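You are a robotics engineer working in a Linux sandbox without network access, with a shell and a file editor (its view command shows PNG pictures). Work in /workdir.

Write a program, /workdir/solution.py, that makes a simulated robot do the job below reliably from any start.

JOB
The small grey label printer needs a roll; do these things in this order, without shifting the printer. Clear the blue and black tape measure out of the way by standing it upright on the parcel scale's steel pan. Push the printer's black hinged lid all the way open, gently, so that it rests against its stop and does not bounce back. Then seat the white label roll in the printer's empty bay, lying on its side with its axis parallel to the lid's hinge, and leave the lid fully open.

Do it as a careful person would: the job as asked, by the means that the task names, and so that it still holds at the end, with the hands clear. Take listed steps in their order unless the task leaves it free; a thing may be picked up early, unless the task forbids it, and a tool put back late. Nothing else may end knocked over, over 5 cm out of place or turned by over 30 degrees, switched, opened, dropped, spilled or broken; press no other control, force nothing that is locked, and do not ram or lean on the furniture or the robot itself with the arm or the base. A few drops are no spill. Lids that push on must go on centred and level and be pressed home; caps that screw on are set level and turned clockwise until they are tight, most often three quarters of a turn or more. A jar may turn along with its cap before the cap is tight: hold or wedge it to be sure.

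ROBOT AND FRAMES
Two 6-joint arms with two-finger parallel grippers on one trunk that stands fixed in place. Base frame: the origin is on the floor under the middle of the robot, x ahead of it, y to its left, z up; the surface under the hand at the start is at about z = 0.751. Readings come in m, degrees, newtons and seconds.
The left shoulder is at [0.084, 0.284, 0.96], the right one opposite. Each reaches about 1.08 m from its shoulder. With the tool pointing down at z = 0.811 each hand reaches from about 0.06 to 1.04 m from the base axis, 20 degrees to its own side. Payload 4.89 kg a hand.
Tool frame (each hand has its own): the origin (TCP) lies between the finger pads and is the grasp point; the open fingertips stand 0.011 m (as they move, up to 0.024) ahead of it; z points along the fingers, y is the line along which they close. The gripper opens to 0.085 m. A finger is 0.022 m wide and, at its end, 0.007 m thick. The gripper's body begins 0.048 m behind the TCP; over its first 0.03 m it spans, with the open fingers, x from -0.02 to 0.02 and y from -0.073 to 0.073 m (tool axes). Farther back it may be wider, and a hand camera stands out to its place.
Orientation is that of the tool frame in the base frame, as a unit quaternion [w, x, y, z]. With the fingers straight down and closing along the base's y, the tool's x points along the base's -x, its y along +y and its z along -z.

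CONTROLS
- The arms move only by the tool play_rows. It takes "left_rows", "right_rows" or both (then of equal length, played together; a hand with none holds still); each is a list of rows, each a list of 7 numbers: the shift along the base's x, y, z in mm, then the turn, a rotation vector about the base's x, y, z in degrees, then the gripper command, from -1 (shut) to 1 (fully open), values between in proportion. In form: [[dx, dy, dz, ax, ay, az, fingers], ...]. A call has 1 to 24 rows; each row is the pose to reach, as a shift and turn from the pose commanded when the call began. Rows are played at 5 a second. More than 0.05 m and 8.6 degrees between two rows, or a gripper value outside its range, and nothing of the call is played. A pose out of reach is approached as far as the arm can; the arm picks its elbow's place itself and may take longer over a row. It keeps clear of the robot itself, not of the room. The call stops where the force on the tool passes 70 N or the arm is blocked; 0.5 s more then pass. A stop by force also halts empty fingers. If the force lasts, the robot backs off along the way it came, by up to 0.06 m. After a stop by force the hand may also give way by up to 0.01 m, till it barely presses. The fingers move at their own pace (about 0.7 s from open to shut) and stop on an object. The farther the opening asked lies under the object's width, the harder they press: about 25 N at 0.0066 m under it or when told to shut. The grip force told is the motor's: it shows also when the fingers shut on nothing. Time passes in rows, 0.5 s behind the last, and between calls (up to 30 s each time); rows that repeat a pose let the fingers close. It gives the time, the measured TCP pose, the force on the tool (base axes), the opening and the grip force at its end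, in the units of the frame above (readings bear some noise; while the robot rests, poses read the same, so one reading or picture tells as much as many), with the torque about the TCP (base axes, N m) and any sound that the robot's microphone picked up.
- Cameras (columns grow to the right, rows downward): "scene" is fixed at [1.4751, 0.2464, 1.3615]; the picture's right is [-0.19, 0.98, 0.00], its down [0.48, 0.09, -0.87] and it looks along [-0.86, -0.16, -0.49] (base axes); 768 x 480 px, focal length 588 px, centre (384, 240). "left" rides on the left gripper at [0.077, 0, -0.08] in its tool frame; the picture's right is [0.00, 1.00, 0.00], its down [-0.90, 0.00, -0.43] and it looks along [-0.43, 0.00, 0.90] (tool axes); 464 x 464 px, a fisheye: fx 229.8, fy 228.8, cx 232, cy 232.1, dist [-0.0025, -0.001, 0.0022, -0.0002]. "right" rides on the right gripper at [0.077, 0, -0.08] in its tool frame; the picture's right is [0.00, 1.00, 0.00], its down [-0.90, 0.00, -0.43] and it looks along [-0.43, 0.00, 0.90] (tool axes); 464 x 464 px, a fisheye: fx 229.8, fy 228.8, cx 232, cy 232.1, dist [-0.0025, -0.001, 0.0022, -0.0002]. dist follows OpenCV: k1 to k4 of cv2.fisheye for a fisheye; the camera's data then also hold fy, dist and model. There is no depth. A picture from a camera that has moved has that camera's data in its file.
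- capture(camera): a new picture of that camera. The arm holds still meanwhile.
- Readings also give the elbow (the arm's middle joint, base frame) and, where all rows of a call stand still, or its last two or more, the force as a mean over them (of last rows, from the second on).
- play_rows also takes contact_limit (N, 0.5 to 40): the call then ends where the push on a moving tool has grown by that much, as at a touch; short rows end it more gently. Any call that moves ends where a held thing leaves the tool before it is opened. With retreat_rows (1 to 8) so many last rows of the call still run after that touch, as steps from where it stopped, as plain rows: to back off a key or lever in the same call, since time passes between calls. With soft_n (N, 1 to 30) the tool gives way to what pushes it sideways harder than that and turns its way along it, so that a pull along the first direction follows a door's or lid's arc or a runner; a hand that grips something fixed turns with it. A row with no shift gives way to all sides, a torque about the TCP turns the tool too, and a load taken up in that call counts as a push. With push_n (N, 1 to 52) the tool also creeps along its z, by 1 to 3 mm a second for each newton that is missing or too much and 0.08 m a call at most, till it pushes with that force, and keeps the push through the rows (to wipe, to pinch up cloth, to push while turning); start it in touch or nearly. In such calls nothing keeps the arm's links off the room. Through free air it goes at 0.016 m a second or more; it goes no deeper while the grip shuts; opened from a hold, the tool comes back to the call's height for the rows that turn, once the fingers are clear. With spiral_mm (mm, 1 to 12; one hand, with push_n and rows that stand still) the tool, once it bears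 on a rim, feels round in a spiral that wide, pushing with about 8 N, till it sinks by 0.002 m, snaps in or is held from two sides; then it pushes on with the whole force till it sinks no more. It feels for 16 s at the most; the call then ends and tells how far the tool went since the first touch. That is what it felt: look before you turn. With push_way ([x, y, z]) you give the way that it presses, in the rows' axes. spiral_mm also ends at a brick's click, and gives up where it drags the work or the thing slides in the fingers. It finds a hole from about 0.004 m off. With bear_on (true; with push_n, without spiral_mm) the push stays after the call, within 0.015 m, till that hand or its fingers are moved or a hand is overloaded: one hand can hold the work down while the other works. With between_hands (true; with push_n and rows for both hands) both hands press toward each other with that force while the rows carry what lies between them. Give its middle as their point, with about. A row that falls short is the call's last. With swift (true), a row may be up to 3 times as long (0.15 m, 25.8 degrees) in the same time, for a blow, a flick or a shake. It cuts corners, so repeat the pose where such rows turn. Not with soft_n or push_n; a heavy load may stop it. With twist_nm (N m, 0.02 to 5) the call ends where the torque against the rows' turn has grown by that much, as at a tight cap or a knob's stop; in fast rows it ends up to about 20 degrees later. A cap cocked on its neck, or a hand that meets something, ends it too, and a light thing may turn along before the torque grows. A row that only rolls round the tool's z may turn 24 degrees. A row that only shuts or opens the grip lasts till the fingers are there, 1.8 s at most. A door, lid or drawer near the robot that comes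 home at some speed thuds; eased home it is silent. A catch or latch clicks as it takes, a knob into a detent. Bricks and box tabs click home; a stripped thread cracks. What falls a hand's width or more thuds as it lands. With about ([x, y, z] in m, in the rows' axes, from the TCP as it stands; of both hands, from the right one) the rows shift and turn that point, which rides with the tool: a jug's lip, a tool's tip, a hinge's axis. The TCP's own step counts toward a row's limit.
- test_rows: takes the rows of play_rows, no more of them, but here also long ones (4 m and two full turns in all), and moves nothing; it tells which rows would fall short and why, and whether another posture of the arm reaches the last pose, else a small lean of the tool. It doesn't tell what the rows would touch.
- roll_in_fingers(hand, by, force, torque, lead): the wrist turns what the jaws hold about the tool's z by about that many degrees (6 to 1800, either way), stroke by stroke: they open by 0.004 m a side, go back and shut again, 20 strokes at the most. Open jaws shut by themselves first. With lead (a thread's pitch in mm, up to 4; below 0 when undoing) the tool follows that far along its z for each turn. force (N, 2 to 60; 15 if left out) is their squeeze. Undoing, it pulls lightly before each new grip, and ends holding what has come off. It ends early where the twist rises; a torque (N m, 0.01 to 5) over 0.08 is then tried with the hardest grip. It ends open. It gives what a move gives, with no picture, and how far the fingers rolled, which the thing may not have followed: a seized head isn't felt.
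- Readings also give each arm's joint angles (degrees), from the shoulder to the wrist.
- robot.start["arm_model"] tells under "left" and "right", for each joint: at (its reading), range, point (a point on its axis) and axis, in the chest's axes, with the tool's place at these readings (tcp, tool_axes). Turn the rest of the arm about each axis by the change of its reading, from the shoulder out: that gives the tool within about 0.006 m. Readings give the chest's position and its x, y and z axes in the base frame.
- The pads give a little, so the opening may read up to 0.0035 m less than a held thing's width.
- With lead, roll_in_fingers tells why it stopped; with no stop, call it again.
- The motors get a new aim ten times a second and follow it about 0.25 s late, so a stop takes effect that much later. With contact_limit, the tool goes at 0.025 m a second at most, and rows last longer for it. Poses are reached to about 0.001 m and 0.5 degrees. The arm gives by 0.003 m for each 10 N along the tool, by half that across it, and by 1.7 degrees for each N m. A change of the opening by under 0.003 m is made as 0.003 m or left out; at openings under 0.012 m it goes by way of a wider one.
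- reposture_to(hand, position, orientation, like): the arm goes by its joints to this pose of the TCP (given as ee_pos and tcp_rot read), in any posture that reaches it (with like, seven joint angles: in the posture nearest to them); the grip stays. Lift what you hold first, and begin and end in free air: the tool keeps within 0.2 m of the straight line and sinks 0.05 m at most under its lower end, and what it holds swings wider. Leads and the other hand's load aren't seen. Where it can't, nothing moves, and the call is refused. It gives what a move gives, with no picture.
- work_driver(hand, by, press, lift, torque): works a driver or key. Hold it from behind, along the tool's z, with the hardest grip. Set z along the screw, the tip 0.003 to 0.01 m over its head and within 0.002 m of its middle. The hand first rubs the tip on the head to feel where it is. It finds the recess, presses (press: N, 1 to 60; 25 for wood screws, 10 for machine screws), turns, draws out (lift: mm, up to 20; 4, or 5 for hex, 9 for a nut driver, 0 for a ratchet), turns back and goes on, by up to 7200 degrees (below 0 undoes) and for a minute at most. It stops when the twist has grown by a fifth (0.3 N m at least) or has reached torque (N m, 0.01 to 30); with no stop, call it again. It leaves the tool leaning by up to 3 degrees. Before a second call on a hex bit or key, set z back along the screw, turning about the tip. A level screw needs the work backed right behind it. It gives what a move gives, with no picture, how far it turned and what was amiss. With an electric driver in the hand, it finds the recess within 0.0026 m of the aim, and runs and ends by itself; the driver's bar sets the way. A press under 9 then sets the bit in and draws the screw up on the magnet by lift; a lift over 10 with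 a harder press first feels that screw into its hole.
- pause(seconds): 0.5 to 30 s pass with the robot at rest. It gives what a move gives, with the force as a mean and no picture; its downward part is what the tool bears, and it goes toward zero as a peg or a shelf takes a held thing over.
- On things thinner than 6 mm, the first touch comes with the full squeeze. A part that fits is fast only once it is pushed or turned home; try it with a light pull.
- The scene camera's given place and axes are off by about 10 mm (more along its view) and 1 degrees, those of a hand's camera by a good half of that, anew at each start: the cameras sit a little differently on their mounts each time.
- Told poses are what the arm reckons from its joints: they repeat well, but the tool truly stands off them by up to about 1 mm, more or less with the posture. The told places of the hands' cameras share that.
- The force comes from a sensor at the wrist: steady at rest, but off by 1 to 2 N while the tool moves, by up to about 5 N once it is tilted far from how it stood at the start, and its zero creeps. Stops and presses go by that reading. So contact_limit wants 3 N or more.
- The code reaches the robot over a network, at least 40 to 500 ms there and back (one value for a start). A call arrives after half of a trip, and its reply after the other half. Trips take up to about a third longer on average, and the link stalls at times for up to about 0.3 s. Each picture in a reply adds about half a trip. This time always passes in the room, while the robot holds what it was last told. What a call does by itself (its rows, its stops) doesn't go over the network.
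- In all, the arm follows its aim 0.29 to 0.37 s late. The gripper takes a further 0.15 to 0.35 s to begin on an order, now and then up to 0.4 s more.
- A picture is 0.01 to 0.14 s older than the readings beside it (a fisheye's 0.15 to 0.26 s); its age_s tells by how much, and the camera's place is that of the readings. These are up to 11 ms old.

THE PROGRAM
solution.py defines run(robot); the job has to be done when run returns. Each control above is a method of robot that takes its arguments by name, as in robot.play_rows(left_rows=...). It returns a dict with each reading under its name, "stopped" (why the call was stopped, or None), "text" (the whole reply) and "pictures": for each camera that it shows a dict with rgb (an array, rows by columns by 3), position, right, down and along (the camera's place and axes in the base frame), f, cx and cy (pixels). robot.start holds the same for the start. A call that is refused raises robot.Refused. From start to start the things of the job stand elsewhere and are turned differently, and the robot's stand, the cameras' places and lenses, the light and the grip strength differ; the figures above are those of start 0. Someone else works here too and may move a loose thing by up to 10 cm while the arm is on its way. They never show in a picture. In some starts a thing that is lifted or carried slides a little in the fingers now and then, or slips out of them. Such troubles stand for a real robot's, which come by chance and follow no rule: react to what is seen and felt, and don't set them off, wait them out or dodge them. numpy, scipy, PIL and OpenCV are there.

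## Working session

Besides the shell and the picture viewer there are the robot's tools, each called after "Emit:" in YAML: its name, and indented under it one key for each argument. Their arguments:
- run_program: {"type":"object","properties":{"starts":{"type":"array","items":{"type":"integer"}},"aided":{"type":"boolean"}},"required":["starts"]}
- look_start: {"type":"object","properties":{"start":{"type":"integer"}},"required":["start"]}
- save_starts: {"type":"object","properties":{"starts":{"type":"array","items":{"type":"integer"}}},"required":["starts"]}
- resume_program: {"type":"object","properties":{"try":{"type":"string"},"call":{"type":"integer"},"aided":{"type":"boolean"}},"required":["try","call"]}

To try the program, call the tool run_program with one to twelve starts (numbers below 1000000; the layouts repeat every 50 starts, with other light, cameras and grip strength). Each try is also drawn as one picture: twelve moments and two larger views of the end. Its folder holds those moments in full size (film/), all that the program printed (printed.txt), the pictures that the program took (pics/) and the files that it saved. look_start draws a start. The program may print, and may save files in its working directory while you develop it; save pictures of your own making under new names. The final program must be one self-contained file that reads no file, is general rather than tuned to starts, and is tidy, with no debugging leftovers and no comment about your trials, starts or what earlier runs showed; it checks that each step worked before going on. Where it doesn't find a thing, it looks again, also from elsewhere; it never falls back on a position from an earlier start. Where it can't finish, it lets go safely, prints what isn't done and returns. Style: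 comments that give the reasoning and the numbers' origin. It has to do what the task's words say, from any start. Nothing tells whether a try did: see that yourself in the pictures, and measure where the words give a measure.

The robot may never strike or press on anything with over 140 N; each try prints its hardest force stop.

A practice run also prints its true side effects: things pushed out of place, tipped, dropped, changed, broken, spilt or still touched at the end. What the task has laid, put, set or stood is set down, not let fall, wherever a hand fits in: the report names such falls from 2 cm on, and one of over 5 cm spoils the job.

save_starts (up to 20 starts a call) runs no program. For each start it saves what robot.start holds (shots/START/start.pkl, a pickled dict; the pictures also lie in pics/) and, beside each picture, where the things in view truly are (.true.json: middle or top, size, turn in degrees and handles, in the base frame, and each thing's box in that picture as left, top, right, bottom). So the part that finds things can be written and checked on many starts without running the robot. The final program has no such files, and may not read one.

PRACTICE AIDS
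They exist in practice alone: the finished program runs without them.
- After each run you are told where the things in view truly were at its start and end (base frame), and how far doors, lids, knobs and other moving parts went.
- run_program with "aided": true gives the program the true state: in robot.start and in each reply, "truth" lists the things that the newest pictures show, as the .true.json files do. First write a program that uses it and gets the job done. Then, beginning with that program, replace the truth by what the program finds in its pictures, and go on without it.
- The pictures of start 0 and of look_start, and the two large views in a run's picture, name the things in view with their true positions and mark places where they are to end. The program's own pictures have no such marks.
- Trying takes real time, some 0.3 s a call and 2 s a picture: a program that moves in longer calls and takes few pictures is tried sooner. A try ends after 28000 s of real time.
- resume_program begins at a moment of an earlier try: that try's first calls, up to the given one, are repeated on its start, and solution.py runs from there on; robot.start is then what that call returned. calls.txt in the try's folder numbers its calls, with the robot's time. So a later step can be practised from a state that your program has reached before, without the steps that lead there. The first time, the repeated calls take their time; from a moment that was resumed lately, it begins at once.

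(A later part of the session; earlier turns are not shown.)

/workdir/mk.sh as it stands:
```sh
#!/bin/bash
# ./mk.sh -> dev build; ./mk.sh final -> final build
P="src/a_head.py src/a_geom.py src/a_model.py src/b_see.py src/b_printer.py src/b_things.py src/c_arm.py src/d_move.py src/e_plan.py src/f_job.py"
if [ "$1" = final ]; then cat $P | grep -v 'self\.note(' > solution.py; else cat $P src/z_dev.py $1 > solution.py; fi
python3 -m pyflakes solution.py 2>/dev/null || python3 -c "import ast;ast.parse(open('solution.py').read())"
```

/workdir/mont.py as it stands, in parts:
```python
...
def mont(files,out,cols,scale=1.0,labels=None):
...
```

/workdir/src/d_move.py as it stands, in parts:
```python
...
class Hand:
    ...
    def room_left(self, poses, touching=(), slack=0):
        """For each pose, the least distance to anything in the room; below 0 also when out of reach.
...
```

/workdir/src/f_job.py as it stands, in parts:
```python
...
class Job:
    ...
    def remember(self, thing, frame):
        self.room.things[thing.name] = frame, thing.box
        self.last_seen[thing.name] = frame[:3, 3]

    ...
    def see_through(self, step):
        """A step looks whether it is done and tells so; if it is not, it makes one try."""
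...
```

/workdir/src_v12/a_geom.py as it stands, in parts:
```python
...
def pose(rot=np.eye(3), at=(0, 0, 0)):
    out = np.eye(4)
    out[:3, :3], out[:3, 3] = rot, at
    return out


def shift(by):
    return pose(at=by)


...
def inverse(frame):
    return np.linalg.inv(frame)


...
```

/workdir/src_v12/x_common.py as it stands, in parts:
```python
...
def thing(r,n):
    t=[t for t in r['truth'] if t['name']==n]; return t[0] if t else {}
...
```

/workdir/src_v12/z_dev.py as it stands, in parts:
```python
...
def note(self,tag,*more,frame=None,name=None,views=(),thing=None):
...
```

```bash
cd /workdir && cat src/e_plan.py; cat src/z_dev.py
```

```text
# ---------------------------------------------------------------- ways to take hold
# Each generator yields (dislike, poses, note). The dislike is counted against the room, in metres,
# that the poses leave round the arm; the note tells the caller what was chosen.

DOWN = turn(Y, 180)  # fingers down, closing along y
HAND_EYE = (0.077, 0, -0.08)
FINGERTIP_HALF = 0.011
PALM = grid(np.linspace(-0.03, 0.03, 13), [0], -0.057)  # between the fingers, as the hand camera shows it
# The bay is too narrow for the gripper's links, so the roll is let go half-way in and slides the rest
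# of the way into its cradle. With the fingertips 15 mm past its middle, it may slide a little unharmed.
ROLL_PAST, ROLL_RELEASE = 0.015, (-0.062, 0, -0.0023)


def tip(opening):
    """How far the fingertips stand ahead of the TCP: they swing on links 57 mm long."""
    return np.sqrt(0.0571 ** 2 - (opening / 2 - 0.005) ** 2) - 0.0325


def slant(tool):
    """0 with the fingers straight down, 1 with them level."""
    return 1 + tool[2, 2]


def viewpoints(target, distance, earlier):
    """Poses from which the hand camera sees the target clear of the fingers: the more upright,
    and the less like the earlier poses, the better."""
    def traits(look):
        return np.r_[0.3 * look[:3, 0], 0.6 * look[:3, 2], 1.2 * unit(apply(look, HAND_EYE) - target)]

    known = [traits(look) for look in earlier]
    leans = [np.eye(4)] + [turn(apply(turn(Z, way), X), lean) for lean in (12, 24, 36) for way in range(0, 360, 30)]
    for lean, yaw in itertools.product(leans, range(0, 360, 30)):
        look = shift(target) @ lean @ turn(Z, yaw) @ DOWN @ shift((0.25 * distance - 0.06, 0, -distance))
        new = np.linalg.norm(traits(look) - known, axis=1).min() if known else 0
        yield 0.05 * slant(look) - 0.04 * min(new, 1.2), [look], None


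def tape_grasps(tape):
    """By its two flat faces, the hand leaning freely in their plane; where that fails, across its rim.

    A tilt out of that plane, which only long reaches need, tips it over its foot's edge into
    line with the pads. The note is the hold: the tool's pose in its frame, and the width.
    """
    for flip, lean in itertools.product((0, 180), range(-180, 180, 5)):
        hold = turn(Y, lean) @ shift(0.008 * Z) @ turn(Z, flip) @ DOWN
        for tilt in range(-18, 19, 3) if tape[2, 2] > 0.99 and abs(lean) <= 40 else [0]:
            grasp = tape @ about((0, -0.014 * np.sign(tilt), 0.008 - TAPE_FOOT), turn(X, tilt)) @ hold
            eased = about(grasp[:3, 3], turn(tape[:3, 0], 5 * np.sign(tilt))) @ grasp
            yield 0.001 * abs(tilt) + 0.02 * slant(grasp), [eased @ shift(-0.055 * Z), grasp, raised(0.025, eased)], (hold, TAPE_THICK)
    spans = shift((-0.001, 0, -0.005)), turn(Y, 90)  # from end to end; from foot to top
    for span, flip, lean, back in itertools.product(spans, (90, 270), range(-180, 180, 8), (0.009, 0.016)):
        hold = span @ turn(X, lean) @ shift(back * Z) @ turn(Z, flip) @ DOWN
        for tilt in range(-16, 17, 8) if slant(tape @ hold) < 0.5 else ():
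            grasp = tape @ hold @ about((back + 0.004) * Z, turn(X, tilt))
            yield 0.09 + 2 * back + 0.002 * abs(tilt), [grasp @ shift(-0.055 * Z), grasp, raised(0.025, grasp)], (hold, TAPE_ACROSS)


def pan_spots(pan, hold, rests):
    """The tape measure's frames well inside the pan, facing any way, and the poses that set it down so."""
    for rest, yaw in itertools.product(rests, range(0, 360, 20)):
        middle = pan @ turn(Z, yaw) @ shift(Tape.height(rest) * Z) @ rest
        for x, y in itertools.product(np.linspace(-0.09, 0.09, 5), np.linspace(-0.05, 0.05, 3)):
            tape = shift(pan[:3, :2] @ (x, y)) @ middle
            down = tape @ hold
            if slant(down) < 0.85:
                yield tape, [raised(0.03, down), down, down @ shift(-0.07 * Z)]


def tape_placings(hand, hold):
    """Upright, the nearer the pan's middle the better."""
    for tape, poses in pan_spots(hand.room.pan, hold, Tape.rests[:1]):
        yield 0.1 * np.hypot(*(tape - hand.room.pan)[:2, 3]) + 0.02 * slant(poses[1]), poses, tape


def tape_stopovers(hand, hold):
    """On a side, so that the next hold can stand it up: near the arm, and with its top toward
    the free room between the shoulder and the printer."""
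    free = (hand.arm.base + hand.room.printer[:3, 3]) / 2
    for tape, poses in pan_spots(hand.room.pan, hold, Tape.rests[1:]):
        far = np.hypot(*(tape[:3, 3] - hand.arm.base)[:2])
        off = np.arccos(unit(tape[:2, 2]) @ unit((free - tape[:3, 3])[:2]))
        yield far + 0.15 * off + 0.02 * slant(poses[1]), poses, tape


def roll_grasps(roll):
    """Across the roll, the fingertips past its axis. Where its middle is out of reach it is taken toward
    one end, though not the lower one. A level roll would spring out of a hold with the very tips."""
    frames = [roll @ turn(Z, end) @ turn(X, spin) for end in (0, 180) for spin in range(0, 360, 5)]
    grips = [(along, ROLL_PAST) for along in (0, 0.018, 0.036)] + [(0.036, 0.006)] * int(abs(roll[2, 0]) > 0.25)
    for (along, past), flip, lean in itertools.product(grips, (0, 180), range(-84, 85, 6)):
        hold = shift(along * X) @ turn(Y, lean) @ DOWN @ shift((past - tip(2 * ROLL_RADIUS)) * Z) @ turn(Z, flip)
        if box_gap(PALM, inverse(hold), Roll.box).min() < 0:
            continue
        dislike = 0.0006 * abs(lean) + 2 * along + 5 * (ROLL_PAST - past)
        for grasp in [frame @ hold for frame in frames if frame[2, 0] > -0.1]:
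            if slant(grasp) < 0.6:
                yield dislike + 0.06 * slant(grasp), [grasp @ shift(-0.07 * Z), grasp, raised(0.03, grasp)], (hold, 2 * ROLL_RADIUS)


def roll_placings(hand, hold):
    """As deep into the bay as the gripper fits, which needs a square hold on the roll's middle.

    The hand leans to the front, away from the open lid, and lines the roll up before it is over the bay.
    Where the elbow needs more room, it leans farther, turning about the bay's front edge.
    """
    printer = hand.room.printer
    for way, more in itertools.product((90, -90), (0, 4, 8)) if slant(hold) < 0.05 and abs(hold[0, 3]) < 0.01 else ():
        seat = printer @ about((TOP_REAR, 0, TOP_Z), turn(Y, -more)) @ shift(ROLL_RELEASE) @ turn(Y, -13) @ turn(Z, way) @ hold
        before, above = (shift(back * printer[:3, 0]) @ raised(0.09, seat) for back in (-0.11, -0.012))
        yield 0.003 * more, [before, seat, above], printer @ ROLL_SEATED


def roll_pinches(printer, roll):
    """A roll that sticks between the side guides offers only the rim of its upper end. It swings in that pinch,
    so it is drawn up and over till it stands on the cradle's rails.

    By touch, the open gripper fits in only when it leans 14 degrees to the front, and the less deep the more it leans aside.
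    """
    _, v, z = apply(inverse(printer) @ roll, np.sign(roll[2, 0]) * (ROLL_HALF - 0.004) * X)
    rise = RAILS_Z + 2 * ROLL_HALF + 0.003 - z
    for flip, lean in itertools.product((90, 270), range(-30, 31, 10)):
        tips = -0.059, v, max(z - 0.008, 0.0003 * abs(lean) - 0.016)
        pinch = shift(tips) @ turn(X, lean) @ turn(Y, -14) @ turn(Z, flip) @ DOWN @ shift(-tip(JAW) * Z)
        poses = pinch @ shift(-0.07 * Z), pinch, shift((-0.002, 0, rise)) @ pinch, shift((-0.005, -v, rise)) @ pinch
        yield 0.0005 * abs(lean), printer @ poses, None


def roll_stopovers(hand, hold):
    """On its side on the free mat before the printer and the scale, or behind the printer: at the
    nearest place where a fairly upright hand can take it again."""
    room = hand.room
    for u, v in (-0.55, -0.3), (-0.55, -0.2), (-0.55, -0.1), (-0.38, 0.02), (0.18, 0.03):
        spot = apply(room.bench, (u, v, ROLL_RADIUS - HINGE_UP))
        way, reaching = apart(shift(spot), room.things[Roll.name][0]), turn(unit(np.cross(spot - hand.arm.base, Z)), 12)
        for yaw in range(0, 360, 15):
            roll = shift(spot) @ turn(Z, yaw)
            down, again = roll @ hold, about(spot, reaching) @ roll @ DOWN
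            yield 0.2 * way + 0.06 * slant(down), [raised(0.035, down), down, down @ shift(-0.08 * Z), again], roll


def rib_levers(printer):
    """The rib pinched by its ends, the fingertips' front corners resting on the white top before the lid.

    Rocking over them prises the lid up against the printer's own body: 14 degrees lift the rib by
    4 mm, and the catch lets go at 3. A plain pull would lift the printer where the catch holds more
    than the printer's 14 N. The squarer the stance, the better the pads hold. Where the lamp post
    forces a wide yaw, one corner lies over the lid, and the hand rocks over the other alone.
    """
    stances = (4, 4, 0), (4, 8, 0), (4, 8, 1), (4, 12, 1), (4, 8, 2), (4, 12, 2), (4, 16, 3), (12, 24, 1), (14, 27, 1)
    for side, flip, (yaw, tilt, lean) in itertools.product((1, -1), (0, 180), stances):
        ahead = 0.022 - 0.0009 * yaw  # safely on the white top, with both pads still beside the rib
        rib = printer @ shift((RIB_U, 0, TOP_Z + 0.032 * np.radians(lean))) @ about(0.006 * Z, turn(X, side * lean))
        fulcrum = rib @ turn(Z, side * yaw) @ shift(-ahead * X)
        rock = about((0, side * 0.032, 0.009), turn(Y if yaw < 10 else apply(turn(Z, -side * yaw), Y), -14))
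        tool = turn(Y, -tilt) @ DOWN @ shift((-FINGERTIP_HALF, 0, -tip(RIB_LENGTH) - 0.001)) @ turn(Z, flip)
        pinch, rocked = fulcrum @ tool, fulcrum @ rock @ tool
        yield 0.004 * yaw + 0.0007 * abs(tilt - 8) + 0.004 * lean ** 1.5, [raised(0.025, pinch), pinch, rocked, raised(0.028, rocked)], None


def lid_hook(printer, side, flip, low, high, angle, inward):
    """The open gripper astride the lid's side, a corner of the lower fingertip under the lid and so
    far in from its edge. As the lid rises the hand leans over, swings round to the front, and rolls
    to lay the finger flat against the lid and to keep the upper finger off it.

    low and high are its yaw and lean with the lid half open and upright.
    """
    yaw = np.interp(angle, (45, 90), (low[0], high[0]))
    lean = np.interp(angle, (5, 15, 45, 90), (48, low[1], low[1], high[1]))
    roll = np.interp(angle, (10, 40, 90), (35, 0, -20))
    attitude = turn(Z, -side * yaw) @ turn(X, side * lean) @ turn(Z, side * roll) @ DOWN
    corner = np.array([FINGERTIP_HALF, -side * JAW / 2, tip(JAW)])
    at = apply(turn(Y, angle), (-0.110, side * (inward - LID_HALF), -TOP_Z))
    return printer @ shift(at) @ attitude @ shift(-corner) @ turn(Z, flip)


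def lid_sweeps(printer):
    """From either side. The more squarely from the side, the deeper the corner gets into the gap;
    the flatter the finger, the less it wedges the printer aside."""
    highs = (60, 45), (75, 50), (82, 58), (85, 66)
    for side, flip, yaw, lean, high in itertools.product((1, -1), (0, 180), range(45, 71, 5), (48, 54, 60), highs):
        hook = functools.partial(lid_hook, printer, side, flip, (yaw, lean), high)
        poses = [raised(0.035, hook(0, -0.012)), hook(0, 0), hook(15, 0.003), hook(50, 0.012), hook(LID_STOP + 3, 0.012),
                 hook(LID_STOP - 5, 0.012) @ shift(-0.05 * Z)]
        yield 0.0005 * (yaw - lean) + 0.0002 * abs(high[0] - 75), poses, hook


import pickle
np.set_printoptions(precision=4,suppress=True,linewidth=200)
LM={'bench lamp switch':(-0.4355,0.238),'print button':(-0.175,0.045),'printer switch':(-0.175,-0.045)}
def true_frame(T,far=True):
    a=[(0,0)]; b=[T['printer lid']['pivot'][:2]]
    for k,v in LM.items():
        if k in T and (far or 'print' in k): a.append(v); b.append(T[k]['centre'][:2])
    a=np.array(a);b=np.array(b); A=(a-a.mean(0))@[1,1j];B=(b-b.mean(0))@[1,1j]
    y=np.angle((B*A.conj()).sum()); F=np.eye(4); F[:2,:2]=[[np.cos(y),-np.sin(y)],[np.sin(y),np.cos(y)]]
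    F[:2,3]=b.mean(0)-F[:2,:2]@a.mean(0); F[2,3]=T['printer lid']['pivot'][2]
    return F
def say(*a): print(*a,file=open('notes.txt','a'))
class Spy:
    def __init__(s,robot):
        s.r=robot; s.start=robot.start; s.Refused=robot.Refused; s.T={}; s.log=[]; s.calls=[]; s.F=None; s.n=0; s.see(robot.start)
    def see(s,r):
        for t in r.get('truth') or []: s.T[t['name']]=t
        if s.F is None and 'printer lid' in s.T and 'print button' in s.T: s.F=true_frame(s.T); s.p0=np.array(s.T['printer lid']['pivot']); s.c0=np.array(s.T['print button']['centre'])
    def __getattr__(s,name):
        def call(**k):
            r=getattr(s.r,name)(**k); s.n+=1; s.see(r)
            s.calls.append((s.n,name,k,{a:b for a,b in r.items() if a!='pictures'}))
            if name=='capture':
                j=s.job; q=j.quirks[k['camera']]; s.log.append(dict(n=s.n,camera=k['camera'],truth=dict(s.T),printer=j.room.printer,bench=j.room.bench,pan=j.room.pan,mount=q.mount.copy(),white=q.white,hand=j.hand.pose,F=s.F,things=dict(j.room.things)))
            else:
                x=[l for l in r['text'].split('\n') if l and not l.startswith(('left','right','chest','time','truth'))]
                if (x or r['stopped']) and not ('contact_limit' in k and 'heard' not in r['text'] and 'as was asked' in str(r['stopped'])): say('   #%d'%s.n,str(x).replace('; the commanded pose is now the measured one','')[:250])
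            return r
        return call
def note(self,tag,*more,frame=None,name=None,views=(),thing=None):
    s=self.robot; h=self.hand; F=self.room.printer; out=['#%d %.0fs %s'%(s.n,s.calls[-1][3].get('time_s',0) if s.calls else 0,tag)]
    if name:
        t=s.T.get({'roll':'label roll'}.get(name,name)); m=180 if name=='roll' else 360
        if frame is None: out+=['NONE']
        else:
            out+=[name[:4],'at',apply(inverse(F),frame[:3,3]).round(3),'up',frame[2,:3].round(),'merit',np.round([thing.merit(v,frame) for v in views],2)]
            if t: D=inverse(shift(t.get('top',t.get('centre')))@turn(Z,t['yaw']))@frame; out+=['err',(D[:3,3]*1000).round(1),round((np.degrees(np.arctan2(D[1,0],D[0,0]))+m/2)%m-m/2,1),'tilt',t.get('tilt')]
    elif tag in('first','survey','check'):
        if s.F is not None: D=inverse(true_frame(s.T,False) if tag=='check' else s.F)@F; out+=['err at rib',((apply(D,(-0.11,0,0))-(-0.11,0,0))*1000).round(1),np.degrees(D[1,0]).round(2),'lid',s.T['printer lid']['now']]
    else:
        if 'printer lid' in s.T and s.F is not None: t=s.T['printer lid']; out+=['lid',t['now'],((t['pivot']-s.p0)*1000).round(0),((s.T['print button']['centre']-s.c0)*1000).round(0)]
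        if F is not None: out+=['F',(h.force@F[:3,:3]).round(1),'gap',h.gap]
    say(*out,*[np.round(m,4) for m in more])
Job.note=note
def run(robot):
    spy=Spy(robot); job=spy.job=Job(spy)
    try: job.run()
    finally: pickle.dump(spy.log,open('log.pkl','wb')); pickle.dump(spy.calls,open('calls.pkl','wb'))
```

```bash
cd /workdir && cp solution.py final_v5.py && cp -r src src_v13 && ./mk.sh && cat src/b_things.py | grep -v 'self\.note(' | sed -n 1,207p
```

```text
# ---------------------------------------------------------------- finding the loose things and the lid

ROUND = np.radians(np.arange(0, 360, 15))
# Stages of a search: how many tries, and how far they scatter (m, degrees).
ROUGH = (500, 0.016, 180), (150, 0.008, 14), (150, 0.005, 9), (150, 0.003, 5)
TUMBLED = (5000, 0.014, 100), (2000, 0.008, 25), (1500, 0.005, 15), (1000, 0.004, 10), (500, 0.003, 7)
TWIN = (100, 0.002, 8), (100, 0.002, 6), (100, 0.0015, 4)
FINE = (150, 0.004, 7), (150, 0.003, 5), (150, 0.002, 3), (150, 0.0012, 2), (150, 0.0007, 1.2), (150, 0.0004, 0.7)


def corners(box):
    return np.array(list(itertools.product(box[0:2], box[2:4], box[4:6])))


def outline_contrast(view, image, bodies, margin):
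    """For each convex body (given by its corners): the contrast across its outline, a margin (m) to either side."""
    rays = bodies - view.eye
    middle = rays.mean(1, keepdims=True)
    ahead, distance = unit(middle), np.linalg.norm(middle, axis=-1, keepdims=True)
    rays = rays * distance / np.maximum((rays * ahead).sum(-1, keepdims=True), 0.01)
    right = unit(np.cross(view.camera[:3, 1], ahead))
    ways = np.cos(ROUND)[:, None] * right + np.sin(ROUND)[:, None] * np.cross(ahead, right)
    hull = np.take_along_axis(rays, (ways @ rays.transpose(0, 2, 1)).argmax(-1)[..., None], 1)
    sides = np.roll(hull, -1, 1) - hull
    points = view.eye + hull + np.linspace(0.1, 0.9, 4)[:, None, None, None] * sides
    outward = unit(np.cross(sides, ahead)) * np.maximum(margin, 1.5 * distance / view.focal[0])  # edges are 3 pixels soft
    return np.average(contrast(view, image, points - outward, points + outward).mean(0), 1, np.linalg.norm(sides, axis=-1))


def lid_angle(view, printer):
    """The angle at which the lid's outline is darkest and greyest against its surroundings, and its face nowhere white."""
    angles, image = np.arange(0, LID_STOP + 6, 0.5), view.smooth / view.quirks.white
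    frames = np.array([printer @ turn(Y, angle) for angle in angles])
    face = view.colour(placed(frames, grid(np.linspace(-0.11, -0.01, 9), np.linspace(-0.078, 0.078, 13), 0))).min(-1)
    brighter = outline_contrast(view, 2 * image.max(-1) - image.min(-1), placed(frames, corners(LID)), 0.003)
    return angles[np.argmin(brighter + 0.5 * np.mean(face > 0.55 * np.median(top_colour(view, printer)), 1))]


class Thing:
    """A loose thing, found by trying out frames for its model in the pictures.

    Each kind tells which pixels have its colour and how high its middle rests, rates frames against
    each other, and gives a frame its merit, where 1 is just good enough. floor tells the height of
    what lies under a point; without it the thing may hang or lean in any way.
    """

    axis = np.zeros(3)  # about which a turn changes nothing, if it has one

    def refine(self, views, frames, stages, floor=None):
        """Shifts and turns one frame or several at random, ever less, going on from the best tries each time."""
        dice = np.random.default_rng(0)
        frames = frames.reshape(-1, 4, 4)
        for count, spread, swing in stages:
            tries = frames[np.arange(count) % len(frames)]
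            shifts, turns = dice.normal(size=(2, count, 3)) * (np.arange(count) >= len(frames))[:, None]
            tries[:, :3, 3] += spread * shifts
            turns, idle = swing * turns * (Z if floor else 1), tries[:, :3, :3] @ self.axis
            turns -= idle * (idle * turns).sum(1, keepdims=True)
            tries[:, :3, :3] = Rotation.from_rotvec(turns, degrees=True).as_matrix() @ tries[:, :3, :3]
            if floor:
                tries[:, 2, 3] = floor(tries[:, :3, 3]) + self.height(frames[0])
            frames = tries[np.argsort(-sum(self.rate(view, tries, spread) for view in views))[:6 + count // 70]]
        return frames[0]

    def seeds(self, views, floor, around, within):
        """Points in space at which all views show a patch of its colour and of about its size."""
        steps = np.arange(-within - 0.06, within + 0.06, 0.004)
        points = np.stack(np.meshgrid(steps, steps, [0.04] if len(views) == 1 else np.arange(0.03, 0.14, 0.015)), -1)
        near = np.linalg.norm(points[..., :2], axis=-1) < within
        points[..., :2] += around[:2]
        points[..., 2] += floor(points)
        patch = np.inf
        for view in views:
            pixels = view.project(points)
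            plan = view.sample(pixels, self.colour(view)) * view.inside(pixels)
            patch = np.minimum(patch, ndimage.gaussian_filter(plan, (4, 4, 0)) - ndimage.gaussian_filter(plan, (12, 12, 0)))
        peaks = (patch == ndimage.maximum_filter(patch, (15, 15, 5))) & (patch > max(1e-3, 0.1 * patch[near].max())) & near
        return points[peaks][np.argsort(-patch[peaks])[:6 // len(views)]]

    def spot(self, views, floor, around, within):
        """Its frame, if the views show it no farther than that from a point; else None."""
        seeds = self.seeds(views, floor, around, within)

        def merit(frame):
            merits = [self.merit(view, frame) for view in views]
            return min(np.mean(merits), 1.6 * min(merits))

        def rating(frame):
            return sum(self.rate(view, frame[None], 0.002)[0] for view in views)

        frames = [self.refine(views, shift(seed) @ rest, ROUGH, floor) for seed in seeds for rest in self.rests]
        frames = [self.refine(views, frame, FINE, floor) for frame in sorted(frames, key=merit)[-3:]]
        if len(views) == 1:
            return max((f for f in frames if merit(f) >= 0.8), key=merit, default=None)
        found = [(rating(f), f) for f in frames]
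        for seed in seeds:
            leaning = self.refine(views, shift(seed), TUMBLED)
            leaning = self.refine(views, max((self.refine(views, leaning @ twin, TWIN) for twin in self.twins), key=rating), FINE)
            found.append((0.85 * rating(leaning), leaning))  # free to move in more ways, it has to fit clearly better
        return max((f for f in found if merit(f[1]) >= 1), key=lambda f: f[0], default=(0, None))[1]


class Tape(Thing):
    """Its frame has x along its length toward the hook, y through its faces and z up from its foot.

    The black case is round above and square below. Each face bears a blue disc of 54 mm, one
    with a black label, one with a steel clip; a blue slider sits on the rim.
    """

    name, radius = "tape measure", 0.047
    box = (-0.036, 0.036, -0.017, 0.017, -TAPE_FOOT, TAPE_FOOT)
    rests = np.eye(4), turn(X, 90), turn(X, -90), turn(Y, 101), turn(Y, -101)  # on its foot, a face or a flank
    twins = [turn(Y, pitch) @ turn(Z, flip) for pitch in range(0, 360, 30) for flip in (0, 180)]
    case = np.array([(0.034 * np.cos(a) - 0.001, y, 0.0445 * np.sin(a) - 0.012) for y in (-0.015, 0.015) for a in ROUND[:13]]
                    + [(x, y, -0.032) for y in (-0.015, 0.015) for x in (-0.035, 0.033)])

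    def __init__(self):
        step, skin = 0.0045, []  # patches: place, normal times area, and whether blue or black
        for x, z, side in itertools.product(*[step * np.arange(-7, 8)] * 2, (-1, 1)):
            label = side < 0 and abs(x) < 0.0195 and abs(z) < 0.0115
            clip = side > 0 and abs(x) < 0.01 and z > -0.02
            if np.hypot(x, z) < 0.032:
                skin.append((x, 0.017 * side, z, *(side * step ** 2 * Y), np.hypot(x, z) < 0.0272 and not (label or clip)))
        for angle, y in itertools.product(range(-176, 180, 8), step * np.arange(-2.5, 3)):
            out, slider = apply(turn(Y, angle), Z), 30 < angle < 57 and abs(y) < 0.008
            skin.append((*((0.035 if slider else 0.032) * out + y * Y), *(step ** 2 * out), slider))
        for angle, side in itertools.product(range(0, 360, 10), (-1, 1)):  # the discs' bevels show even edge-on
            out = apply(turn(Y, angle), Z)
            skin.append((*(0.026 * out + 0.017 * side * Y), *(step ** 2 * (0.3 * out + 0.6 * side * Y)), True))
        skin = np.array(skin)
        self.points, self.normals, self.blue = skin[:, :3] - 0.0015 * X, skin[:, 3:6], skin[:, 6] > 0

    @classmethod
    def height(cls, frame):
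        return 0.0015 - (cls.case @ frame[2, :3]).min()  # the case's outline lies inside its rounded edges

    @staticmethod
    @functools.lru_cache(maxsize=4)
    def colour(view):
        """How surely each pixel is its blue: the measure is about 0.3 there, and under 0.1 on grey and on the cyan mat."""
        red, green, blue = np.moveaxis(view.smooth / view.quirks.white, -1, 0)
        return np.interp((blue - green - 0.3 * abs(green - red)) / (blue + 15), (0.11, 0.22), (0, 1))

    def areas(self, view, frames):
        """Pixels that should be blue and are; that should be blue; and that should be black but are blue."""
        points = placed(frames, self.points)
        sight, pixels = view.eye - points, view.project(points)
        facing = (self.normals @ frames[:, :3, :3].transpose(0, 2, 1) * sight).sum(-1)
        area = np.maximum(facing, 0) * view.focal[0] ** 2 / np.linalg.norm(sight, axis=-1) ** 3 * view.inside(pixels)
        blue = area * view.sample(pixels, self.colour(view))
        return blue[:, self.blue].sum(1), area[:, self.blue].sum(1), blue[:, ~self.blue].sum(1)

    def darkness(self, view, frames, margin):
        return -outline_contrast(view, view.smooth[..., 1], placed(frames, self.case), margin)

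    def rate(self, view, frames, spread):
        right, due, wrong = self.areas(view, frames)
        unit_area = 0.0005 * (view.focal[0] / np.linalg.norm(frames[0, :3, 3] - view.eye)) ** 2
        return (2 * right - 0.7 * due - 0.5 * wrong) / unit_area + 3 * self.darkness(view, frames, spread)

    def merit(self, view, frame):
        right, due, wrong = self.areas(view, frame[None])
        return float(((right - 0.5 * wrong) / (due + 20) + self.darkness(view, frame[None], 0.002))[0]) / 0.5


class Roll(Thing):
    """Its frame has x along its axis."""

    name, radius, axis = "roll", 0.064, X
    box = (-ROLL_HALF, ROLL_HALF, -ROLL_RADIUS, ROLL_RADIUS, -ROLL_RADIUS, ROLL_RADIUS)
    rests = np.eye(4), turn(Y, 90)
    twins = np.eye(4), turn(Y, 90), turn(Z, 90)
    rims = np.array([(x, ROLL_RADIUS * np.cos(a), ROLL_RADIUS * np.sin(a)) for x in (-ROLL_HALF, ROLL_HALF) for a in ROUND])

    @staticmethod
    def height(frame):
        return ROLL_HALF * abs(frame[2, 0]) + ROLL_RADIUS * np.hypot(*frame[2, 1:3])

    @staticmethod
    @functools.lru_cache(maxsize=4)
    def colour(view):
        return view.smooth.min(-1)

    def rate(self, view, frames, spread):
        return outline_contrast(view, self.colour(view), placed(frames, self.rims), spread)

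    def merit(self, view, frame):
        return float(self.rate(view, frame[None], 0.002)[0]) / 0.3

    def in_bay(self, views, printer):
        """Whether it lies level in the cradle, along the hinge; and its frame, if it is in the bay at all."""
        seat = printer @ ROLL_SEATED
        level = self.refine(views, seat, FINE, lambda points: seat[2, 3] - ROLL_RADIUS)
        askew = self.refine(views, raised(0.03, seat), TUMBLED + FINE)
        level_merit, askew_merit = (np.mean([self.merit(view, frame) for view in views]) for frame in (level, askew))
        if level_merit < max(0.65 * askew_merit, 0.5):  # the bay's walls may hide half of a seated roll's outline
            if abs(askew[2, 0]) > 0.95:  # on end, only its bright top shows well, which leaves the free fit leaning
                askew = self.refine(views, shift(askew[:3, 3]) @ self.rests[1], FINE, lambda points: printer[2, 3] + RAILS_Z)
            # In an empty bay the free fit wanders off onto the printer's white top.
            return False, askew if askew_merit > 0.8 and apart(askew, seat) < 0.045 else None
        # Its crown is about 0.65 times as bright as the printer's top, the empty bay 0.07 times.
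        crown = apply(seat, grid(np.linspace(-0.04, 0.04, 9), (-0.02, 0, 0.02), 0.036))
        white = any(np.percentile(view.colour(crown) / top_colour(view, printer), 10) > 0.25 for view in views)
        seated = white and apart(level, seat) < 0.01 and abs(level[:3, 0] @ seat[:3, 0]) > 0.99
        return seated, seat if seated else None
```

Emit:
run_program:
  starts: [31002]
  aided: true

```text
start 31002: the program ran to its end; ended at 349 s after 127 calls; force stops 0; side effects: none; picture: runs/077_start31002/film.png
truly, at the start (base frame, m): tape measure middle [0.857, 0.166, 0.905], turned -92.0 degrees; scale platter top [0.791, -0.162, 0.808], turned -92.0 degrees; printer lid middle [0.856, 0.166, 0.866], turned to -0.0 degrees (shut 0.0, open 100.0); label roll middle [0.502, -0.071, 0.787], turned -41.0 degrees; bench lamp switch middle [0.491, 0.417, 1.141], turned to 8.0 degrees (shut -8.0, open 8.0); daylight lamp box middle [0.493, -0.361, 0.86], turned -92.0 degrees; print button middle [0.744, 0.215, 0.875], slid to -0.0 (shut 0.0, open 0.003); short carton flap middle [0.742, -0.426, 1.045], turned to 120.0 degrees (shut 0.0, open 120.0); cleaning rag middle [0.362, 0.305, 0.749], its own corners [[0.224, 0.356, 0.748], [0.226, 0.353, 0.75], [0.484, 0.379, 0.75], [0.484, 0.381, 0.748]], 52% lying open
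truly, at the end (base frame, m): tape measure middle [0.785, -0.157, 0.842], turned -150.0 degrees; scale platter top [0.791, -0.162, 0.808], turned -92.0 degrees; printer lid middle [0.929, 0.165, 0.926], turned to 100.0 degrees (shut 0.0, open 100.0); label roll middle [0.851, 0.168, 0.806], turned 89.0 degrees; long carton flap middle [0.584, -0.685, 1.049], turned to 120.0 degrees (shut 0.0, open 120.0); short carton flap middle [0.742, -0.426, 1.045], turned to 120.0 degrees (shut 0.0, open 120.0); daylight lamp box middle [0.486, -0.496, 0.86], turned -87.0 degrees; daylight lamp box middle [0.484, -0.631, 0.86], turned -96.0 degrees; daylight lamp box middle [0.493, -0.361, 0.86], turned -92.0 degrees
truly, parts that move: printer lid turns from 0 (shut) to 100 (open) degrees: -0 at the start, -0 to 100 on the way, 100 at the end; bench lamp switch turns from -8 (shut) to 8 (open) degrees: 8 at the start, 8 to 8 on the way, 8 at the end; print button slides from 0 (shut) to 3 (open) mm: -0 at the start, -0 to -0 on the way, -0 at the end; short carton flap turns from 0 (shut) to 120 (open) degrees: 120 at the start, 120 to 120 on the way, 120 at the end; long carton flap turns from 0 (shut) to 120 (open) degrees: 120 at the start, 120 to 120 on the way, 120 at the end; printer switch turns from -8 (shut) to 8 (open) degrees: -8 at the start, -8 to -8 on the way, -8 at the end; tare button slides from 0 (shut) to 3 (open) mm: -0 at the start, -0 to -0 on the way, -0 at the end; long carton flap turns from 0 (shut) to 120 (open) degrees: 120 at the start, 120 to 120 on the way, 120 at the end
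```

```bash
cd /workdir && cat mkresume.py; echo ------; cat mkreplay.py; echo -----; cat mkdrop.py; echo ----; cat mont.py; echo ---; cat src/x14.py src/x15.py src/x16.py; ls runs/076_start31002/pics/*.png | wc -l; ls runs/076_start31002/pics/*.png | xargs -n1 basename | tr '\n' ' '
```

```text
import pickle,sys,os,numpy as np,dev
run,call,body=sys.argv[1],int(sys.argv[2]),sys.argv[3]
L=[l for l in pickle.load(open('runs/%s/log.pkl'%run,'rb')) if l['n']<=call][-1]
st=dev.start(int(run.split('start')[1])%50)
D=dict(L=L,arm_model=st['arm_model'])
open('/tmp/res.py','w').write('''
D=pickle.loads(%r)
def run(robot):
    robot.start.setdefault('arm_model',D['arm_model']); L=D['L']
    spy=Spy(robot); spy.T={**L['truth'],**spy.T}; spy.F=L['F']; spy.p0=np.array(L['truth']['printer lid']['pivot']); spy.c0=np.array(L['truth']['print button']['centre'])
    job=spy.job=Job(spy); room=job.room
    job.hand=job.hands[L['camera']=='right']; q=job.quirks[L['camera']]; q.mount=L['mount']; q.white=L['white']
    room.printer,room.bench,room.pan,room.things=L['printer'],L['bench'],L['pan'],L['things']
    try: body(job,job.hand,room,spy)
    finally: pickle.dump(spy.log,open('log.pkl','wb')); pickle.dump(spy.calls,open('calls.pkl','wb'))
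'''%pickle.dumps(D)+open(body).read())
os.system('./mk.sh /tmp/res.py')
------
import pickle,sys
run,a,b,step=sys.argv[1],int(sys.argv[2]),int(sys.argv[3]),int(sys.argv[4])
C=[k for n,name,k,r in pickle.load(open('runs/%s/calls.pkl'%run,'rb')) if a<=n<=b]
open('solution.py','w').write('''import numpy as np
from scipy.spatial.transform import Rotation as R
C=%r
def run(robot):
    p0=None
    for k in C:
        rows=np.array(k['left_rows']); base=np.zeros(7)
        for i in range(0,len(rows),%d):
            part=rows[i:i+%d]
            new=[[*(r[:3]-base[:3]),*(R.from_rotvec(r[3:6],degrees=True)*R.from_rotvec(base[3:6],degrees=True).inv()).as_rotvec(degrees=True),r[6]] for r in part]; base=part[-1]
            r=robot.play_rows(left_rows=np.array(new).tolist(),contact_limit=10)
            T={t['name']:t for t in r['truth']}; t=T.get('printer lid')
            if t:
                p0=np.array(t['pivot']) if p0 is None else p0
                print(t['now'],((t['pivot']-p0)*1000).round(),r['left_force'],r['left_ft_torque'],r['left_finger_gap'],file=open('notes.txt','a'))
            robot.capture(camera='left')
'''%(C,step,step))
-----
import sys,os
run,call,U,V,yaw=sys.argv[1:6]
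open('/tmp/body.py','w').write('''
def body(job,hand,room,spy):
    job.stop_felt=job.lid_touched=True
    real=job.lower_into_bay
    def lower(seat,above):
        job.lower_into_bay=real
        goal=shift(room.printer[:3,:2]@(%s+0.074,%s))@about(above[:3,3],turn(Z,%s))@above
        hand.go(goal); say('drop at',apply(inverse(room.printer)@hand.pose,hand.load[0]))
        hand.play([hand.aim]*4,OPEN); raise Failed('dropped')
    job.lower_into_bay=lower
    hand.holds=lambda: hand.grip<0 and Hand.holds(hand)
    try: job.see_through(job.seat_roll)
    except Stuck as e: print('stuck',e)
    job.note('end')
TRIES=7
'''%(U,V,yaw))
os.system('python3 mkresume.py %s %s /tmp/body.py'%(run,call))
----
import sys,cv2,numpy as np
def mont(files,out,cols,scale=1.0,labels=None):
    ims=[cv2.imread(f) if isinstance(f,str) else f for f in files]
    ims=[cv2.resize(i,None,fx=scale,fy=scale,interpolation=cv2.INTER_AREA if scale<1 else cv2.INTER_CUBIC) for i in ims]
    h=max(i.shape[0] for i in ims);w=max(i.shape[1] for i in ims)
    rows=(len(ims)+cols-1)//cols
    M=np.zeros((rows*h,cols*w,3),np.uint8)
    for k,i in enumerate(ims):
        i=i.copy()
        if labels: cv2.putText(i,str(labels[k]),(4,18),0,0.6,(0,255,255),2)
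        M[(k//cols)*h:(k//cols)*h+i.shape[0],(k%cols)*w:(k%cols)*w+i.shape[1]]=i
    cv2.imwrite(out,M)
---

_lower=Job.lower_into_bay
def lower(self,seat,above):
    if not hasattr(self,'misplaced'):
        self.misplaced=True; sg=1 if int(abs(self.robot.start['left_ee_pos'][0])*1e4)%2==0 else -1
        seat=shift(self.room.printer[:3,1]*0.016*sg)@seat; say('#0 0s MISPLACE',sg)
        seat=raised(0.004,seat)
    _lower(self,seat,above)
Job.lower_into_bay=lower
TRIES=8

TRIES=3

_jaws=jaws; _prise=Job.prise; WEAK=[0]
def jaws(w): return _jaws(0.0575 if 0.04<w<0.058 and WEAK[0] else w)
def prise(self,*a):
    WEAK[0]=self.prisings<3
    if WEAK[0]: a=a[0],line(*a)[0]
    return _prise(self,*a)
Job.prise=prise
162
000_left.png 000_right.png 000_scene.png 005_left.png 009_left.png 012_left.png 016_left.png 019_left.png 021_left.png 024_left.png 028_left.png 031_left.png 034_left.png 049_left.png 051_left.png 055_left.png 058_left.png 061_left.png 110_left.png 112_left.png 116_left.png 118_left.png 121_left.png 123_left.png 125_left.png 129_left.png 131_left.png 133_left.png 144_left.png 147_left.png 152_left.png 154_left.png 156_left.png 160_left.png 163_left.png 166_left.png 173_left.png 177_left.png 181_left.png 183_left.png 186_left.png 189_left.png 192_left.png 195_left.png 202_left.png 205_left.png 208_left.png 210_left.png 212_left.png 215_left.png 217_left.png 220_left.png 228_left.png 231_left.png 234_left.png 236_left.png 238_left.png 241_left.png 243_left.png 246_left.png 253_left.png 256_left.png 258_left.png 261_left.png 263_left.png 266_left.png 268_left.png 270_left.png 278_left.png 281_left.png 283_left.png 285_left.png 287_left.png 291_left.png 293_left.png 295_left.png 302_left.png 306_left.png 308_left.png 310_left.png 312_left.png 315_left.png 317_left.png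 320_left.png 327_left.png 330_left.png 332_left.png 334_left.png 336_left.png 340_left.png 342_left.png 344_left.png 346_left.png 349_left.png 351_left.png 354_left.png 356_left.png 359_left.png 361_left.png 370_left.png 373_left.png 375_left.png 377_left.png 379_left.png 382_left.png 384_left.png 393_left.png 396_left.png 398_left.png 400_left.png 402_left.png 405_left.png 407_left.png 416_left.png 419_left.png 421_left.png 423_left.png 425_left.png 428_left.png 430_left.png 439_left.png 442_left.png 444_left.png 446_left.png 448_left.png 451_left.png 453_left.png 462_left.png 465_left.png 467_left.png 469_left.png 471_left.png 474_left.png 476_left.png 485_left.png 488_left.png 490_left.png 492_left.png 494_left.png 497_left.png 499_left.png 508_left.png 511_left.png 513_left.png 515_left.png 517_left.png 520_left.png 522_left.png 531_left.png 534_left.png 536_left.png 538_left.png 540_left.png 543_left.png 545_left.png 553_left.png 557_left.png 559_left.png 561_left.png 563_left.png 566_left.png 568_left.png 
```

```bash
cd /workdir && python3 -c "
from mont import mont
n='133 144 147 152 154 156 160 163 166 189 192 195'.split()
mont(['runs/076_start31002/pics/%s_left.png'%k for k in n],'v/m31002.png',4,0.9,n)"
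```

```text
(no output)
```

View /workdir/v/m31002.png

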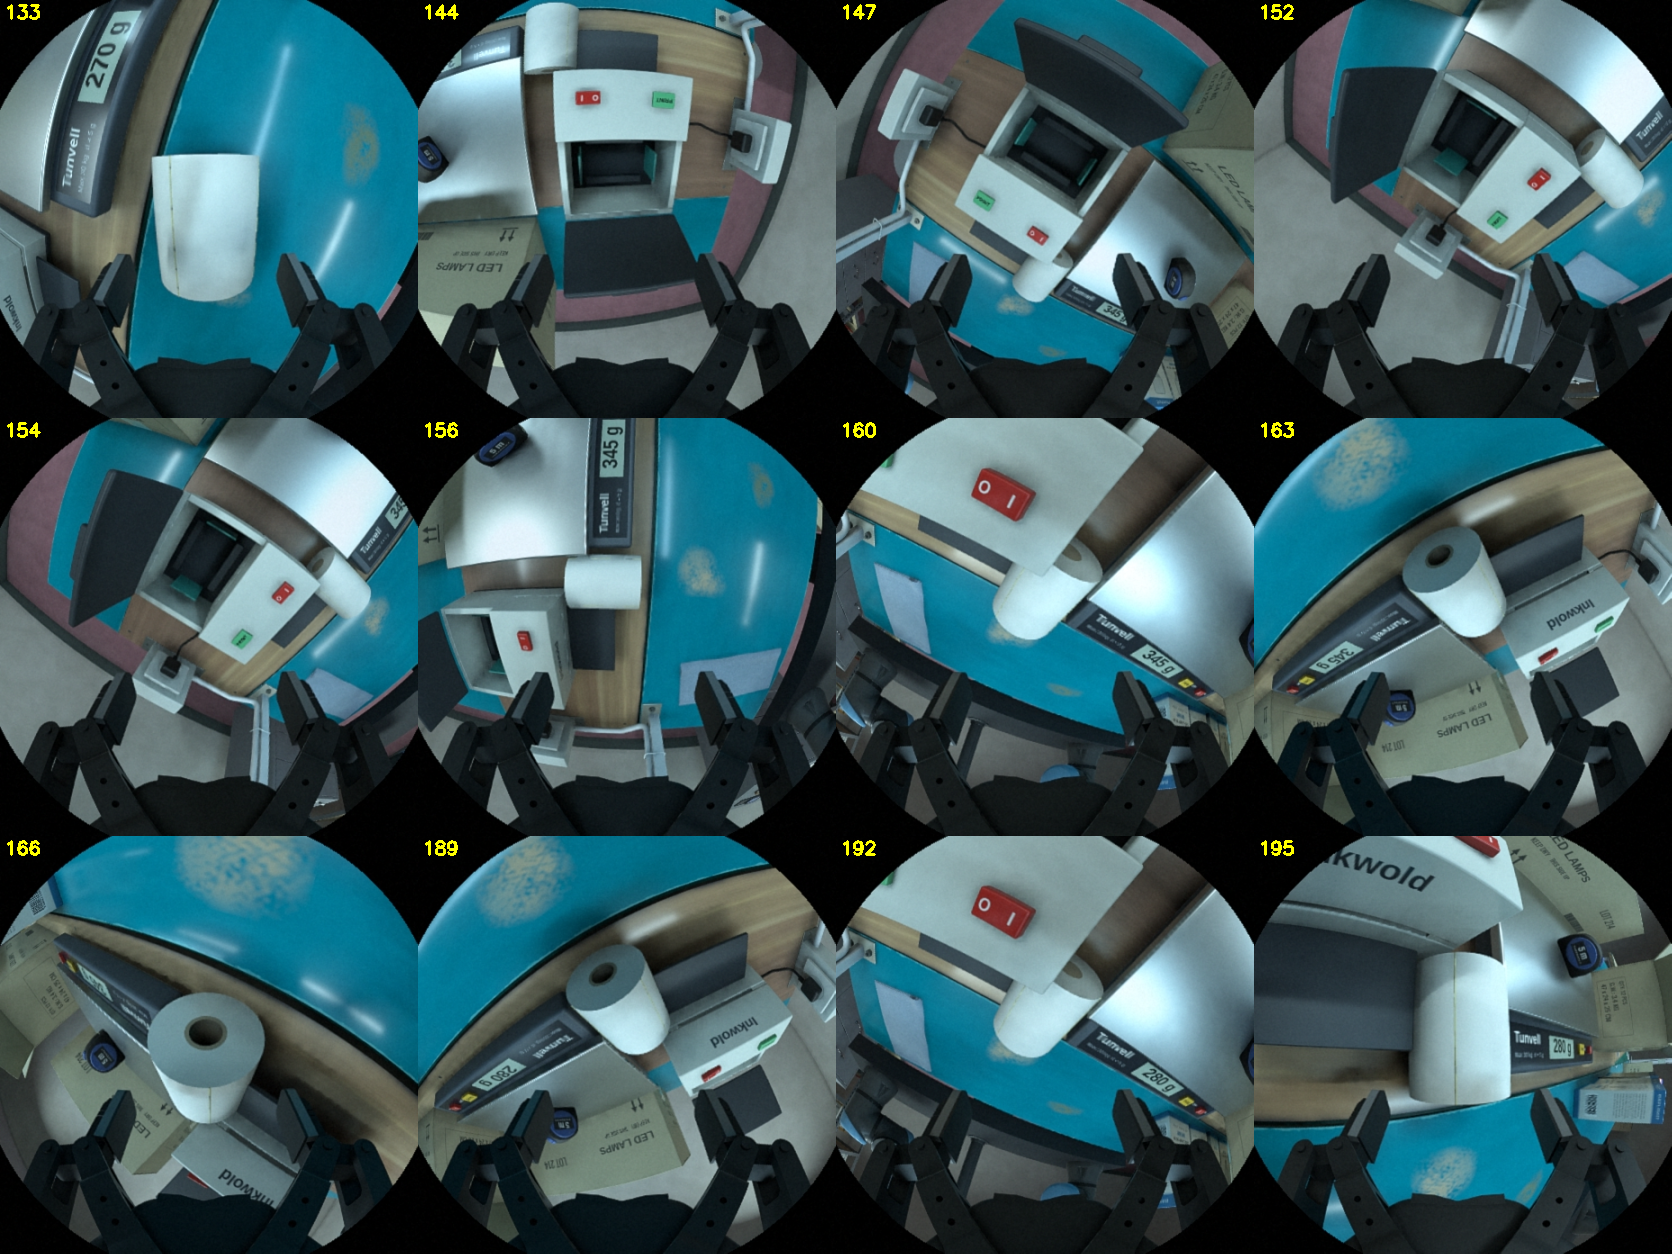

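```bash
cd /workdir && tail -22 runs/077_start31002/notes.txt | cut -c1-200; cat > /tmp/body.py <<'EOF'

_take=Job.take
def take(self,thing,frame,views,taking,width):
    g=inverse(self.room.printer)@taking[1]; say('grasp at',g[:3,3].round(3),'z',g[:3,2].round(2),'y',g[:3,1].round(2),'in roll',(inverse(frame)@taking[1])[:3,3].round(3),'room',self.hand.room_left(taking,[thing.name]).round(4))
    _take(self,thing,frame,views,taking,width)
Job.take=take
def body(job,hand,room,spy):
    job.stop_felt=True
    room.things.pop('roll',None); job.remember(job.roll,shift(hand.pose[:3,3]*(1,1,0)+0.8*Z))
    try: job.see_through(job.seat_roll)
    except Stuck as e: print('stuck',e)
    job.note('end')
TRIES=3
EOF
python3 mkresume.py 077_start31002 92 /tmp/body.py
```

```text
#54 163s let go lid 2.6 [-1.  1.  0.] [0. 0. 0.] F [0.4 0.8 0. ] gap 0.0749 2.4
#60 175s probe lid 3.1 [-1.  1.  0.] [0. 0. 0.] F [ 1.8 -0.3  0.1] gap 0.0853 1.75 0.0027
#63 181s probe lid 2.6 [-1.  1.  0.] [0. 0. 0.] F [ 0.5 -1.6  3.4] gap 0.0853 0.85 0.0033
#66 187s probe lid 3.0 [-1.  1.  0.] [0. 0. 0.] F [ 1.5 -0.4  0.4] gap 0.0853 1.3 0.0034
#66 187s entry lid 3.0 [-1.  1.  0.] [0. 0. 0.] F [ 1.5 -0.4  0.4] gap 0.0853 0.0034 [1 0] [45 54 75 50]
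#69 200s arc None lid 94.6 [-1.  1.  0.] [0. 0. 0.] F [1.5 0.7 1. ] gap 0.0853
#82 218s stop lid 100.0 [0. 1. 0.] [ 0. -1.  0.] F [-1.   0.2  0.9] gap 0.0853 101.0
#86 0s check err at rib [-1.4 -0.4 -0. ] -0.56 lid 100.0 57 102.0
#88 0s glimpse roll at [-0.408 -0.249 -0.078] up [0. 0. 1.] merit [1.73] err [-1.4 -0.6 -0. ] -0.9 tilt 0
#93 0s found roll at [-0.407 -0.248 -0.078] up [0. 0. 1.] merit [1.69 1.86 1.54] err [-1.4 -0.  -0. ] 0.1 tilt 0
#95 0s near roll at [-0.407 -0.248 -0.078] up [0. 0. 1.] merit [1.81] err [-1.4 -0.  -0. ] 0.1 tilt 0
#98 256s grip lid 100.0 [0. 1. 0.] [ 0. -1.  0.] F [-0.3  0.8  2.8] gap 0.0796 12.0
#104 287s seat lid 100.0 [0. 1. 0.] [ 0. -1.  0.] F [ 0.9 -0.1 -3.2] gap 0.0796 0.0003
#109 0s check err at rib [-0.7 -0.3 -0. ] -0.45 lid 100.0 60 100.5
#112 0s check err at rib [-0.7  0.2 -0. ] 0.26 lid 100.0 59 101.5
#114 0s check err at rib [-0.7  0.2 -0. ] 0.26 lid 100.0 60 101.5
#114 0s bay roll at [-0.066  0.    -0.059] up [0. 0. 1.] merit [1.3  0.81 1.55] err [-0.9  0.3 -0. ] -0.3 tilt 1 1
#116 0s check err at rib [-0.7  0.2 -0. ] 0.26 lid 100.0 54 102.0
#118 0s pan scal at [-0.119 -0.33  -0.057] up [0. 0. 1.] merit [] err [-0.2 -0.6 -0. ] 0.0 tilt None 0.6118
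#120 0s glimpse tape at [-0.125 -0.327 -0.023] up [0. 0. 1.] merit [2.15] err [ 1.6  0.4 -0.5] -0.2 tilt 1
#125 0s found tape at [-0.125 -0.326 -0.023] up [0. 0. 1.] merit [2.08 2.15 2.16] err [ 1.1 -0.4 -0.5] -1.3 tilt 1
#127 349s end lid 100.0 [-1.  1.  0.] [ 0. -1.  0.] F [ 0.5  0.1 -0.3] gap 0.0839
```

Emit:
resume_program:
  try: "076_start31002"
  call: 114
  aided: true

```text
start 31002: the program ran to its end; ended at 503 s after 74 calls; force stops 0; side effects: none; picture: runs/078_start31002/film.png
truly, at the start (base frame, m): tape measure middle [0.857, 0.166, 0.905], turned -92.0 degrees; scale platter top [0.791, -0.162, 0.808], turned -92.0 degrees; printer lid middle [0.856, 0.166, 0.866], turned to -0.0 degrees (shut 0.0, open 100.0); label roll middle [0.502, -0.071, 0.787], turned -41.0 degrees; bench lamp switch middle [0.491, 0.417, 1.141], turned to 8.0 degrees (shut -8.0, open 8.0); daylight lamp box middle [0.493, -0.361, 0.86], turned -92.0 degrees; print button middle [0.744, 0.215, 0.875], slid to -0.0 (shut 0.0, open 0.003); short carton flap middle [0.742, -0.426, 1.045], turned to 120.0 degrees (shut 0.0, open 120.0); cleaning rag middle [0.362, 0.305, 0.749], its own corners [[0.224, 0.356, 0.748], [0.226, 0.353, 0.75], [0.484, 0.379, 0.75], [0.484, 0.381, 0.748]], 52% lying open
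truly, at the end (base frame, m): tape measure middle [0.785, -0.157, 0.842], turned -150.0 degrees; scale platter top [0.791, -0.162, 0.808], turned -92.0 degrees; printer lid middle [0.929, 0.164, 0.926], turned to 99.6 degrees (shut 0.0, open 100.0); label roll middle [0.644, 0.072, 0.79], turned 179.0 degrees; printer switch middle [0.741, 0.126, 0.875], turned to -8.0 degrees (shut -8.0, open 8.0); print button middle [0.745, 0.216, 0.875], slid to -0.0 (shut 0.0, open 0.003); label printer middle [0.774, 0.17, 0.811], turned -92.0 degrees; long carton flap middle [0.584, -0.685, 1.049], turned to 120.0 degrees (shut 0.0, open 120.0); cleaning rag middle [0.362, 0.305, 0.749], its own corners [[0.224, 0.356, 0.748], [0.226, 0.353, 0.75], [0.484, 0.379, 0.75], [0.484, 0.381, 0.748]], 52% lying open; label printer cord middle [0.82, 0.316, 0.758]; parcel scale middle [0.761, -0.161, 0.779], turned -92.0 degrees; tare button middle [0.625, -0.218, 0.796], slid to -0.0 (shut 0.0, open 0.003); label printer plug middle [0.806, 0.406, 0.82], turned -2.0 degrees; short carton flap middle [0.742, -0.426, 1.045], turned to 120.0 degrees (shut 0.0, open 120.0); daylight lamp box middle [0.486, -0.496, 0.86], turned -87.0 degrees; scale switch middle [0.623, -0.284, 0.796], turned to 8.0 degrees (shut -8.0, open 8.0)
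truly, parts that move: printer lid turns from 0 (shut) to 100 (open) degrees: -0 at the start, -0 to 100 on the way, 99.6 at the end; bench lamp switch turns from -8 (shut) to 8 (open) degrees: 8 at the start, 8 to 8 on the way, 8 at the end; print button slides from 0 (shut) to 3 (open) mm: -0 at the start, -0 to -0 on the way, -0 at the end; short carton flap turns from 0 (shut) to 120 (open) degrees: 120 at the start, 120 to 120 on the way, 120 at the end; long carton flap turns from 0 (shut) to 120 (open) degrees: 120 at the start, 120 to 120 on the way, 120 at the end; printer switch turns from -8 (shut) to 8 (open) degrees: -8 at the start, -8 to -8 on the way, -8 at the end; tare button slides from 0 (shut) to 3 (open) mm: -0 at the start, -0 to -0 on the way, -0 at the end; long carton flap turns from 0 (shut) to 120 (open) degrees: 120 at the start, 120 to 120 on the way, 120 at the end
stuck the fingers did not get round the roll
```

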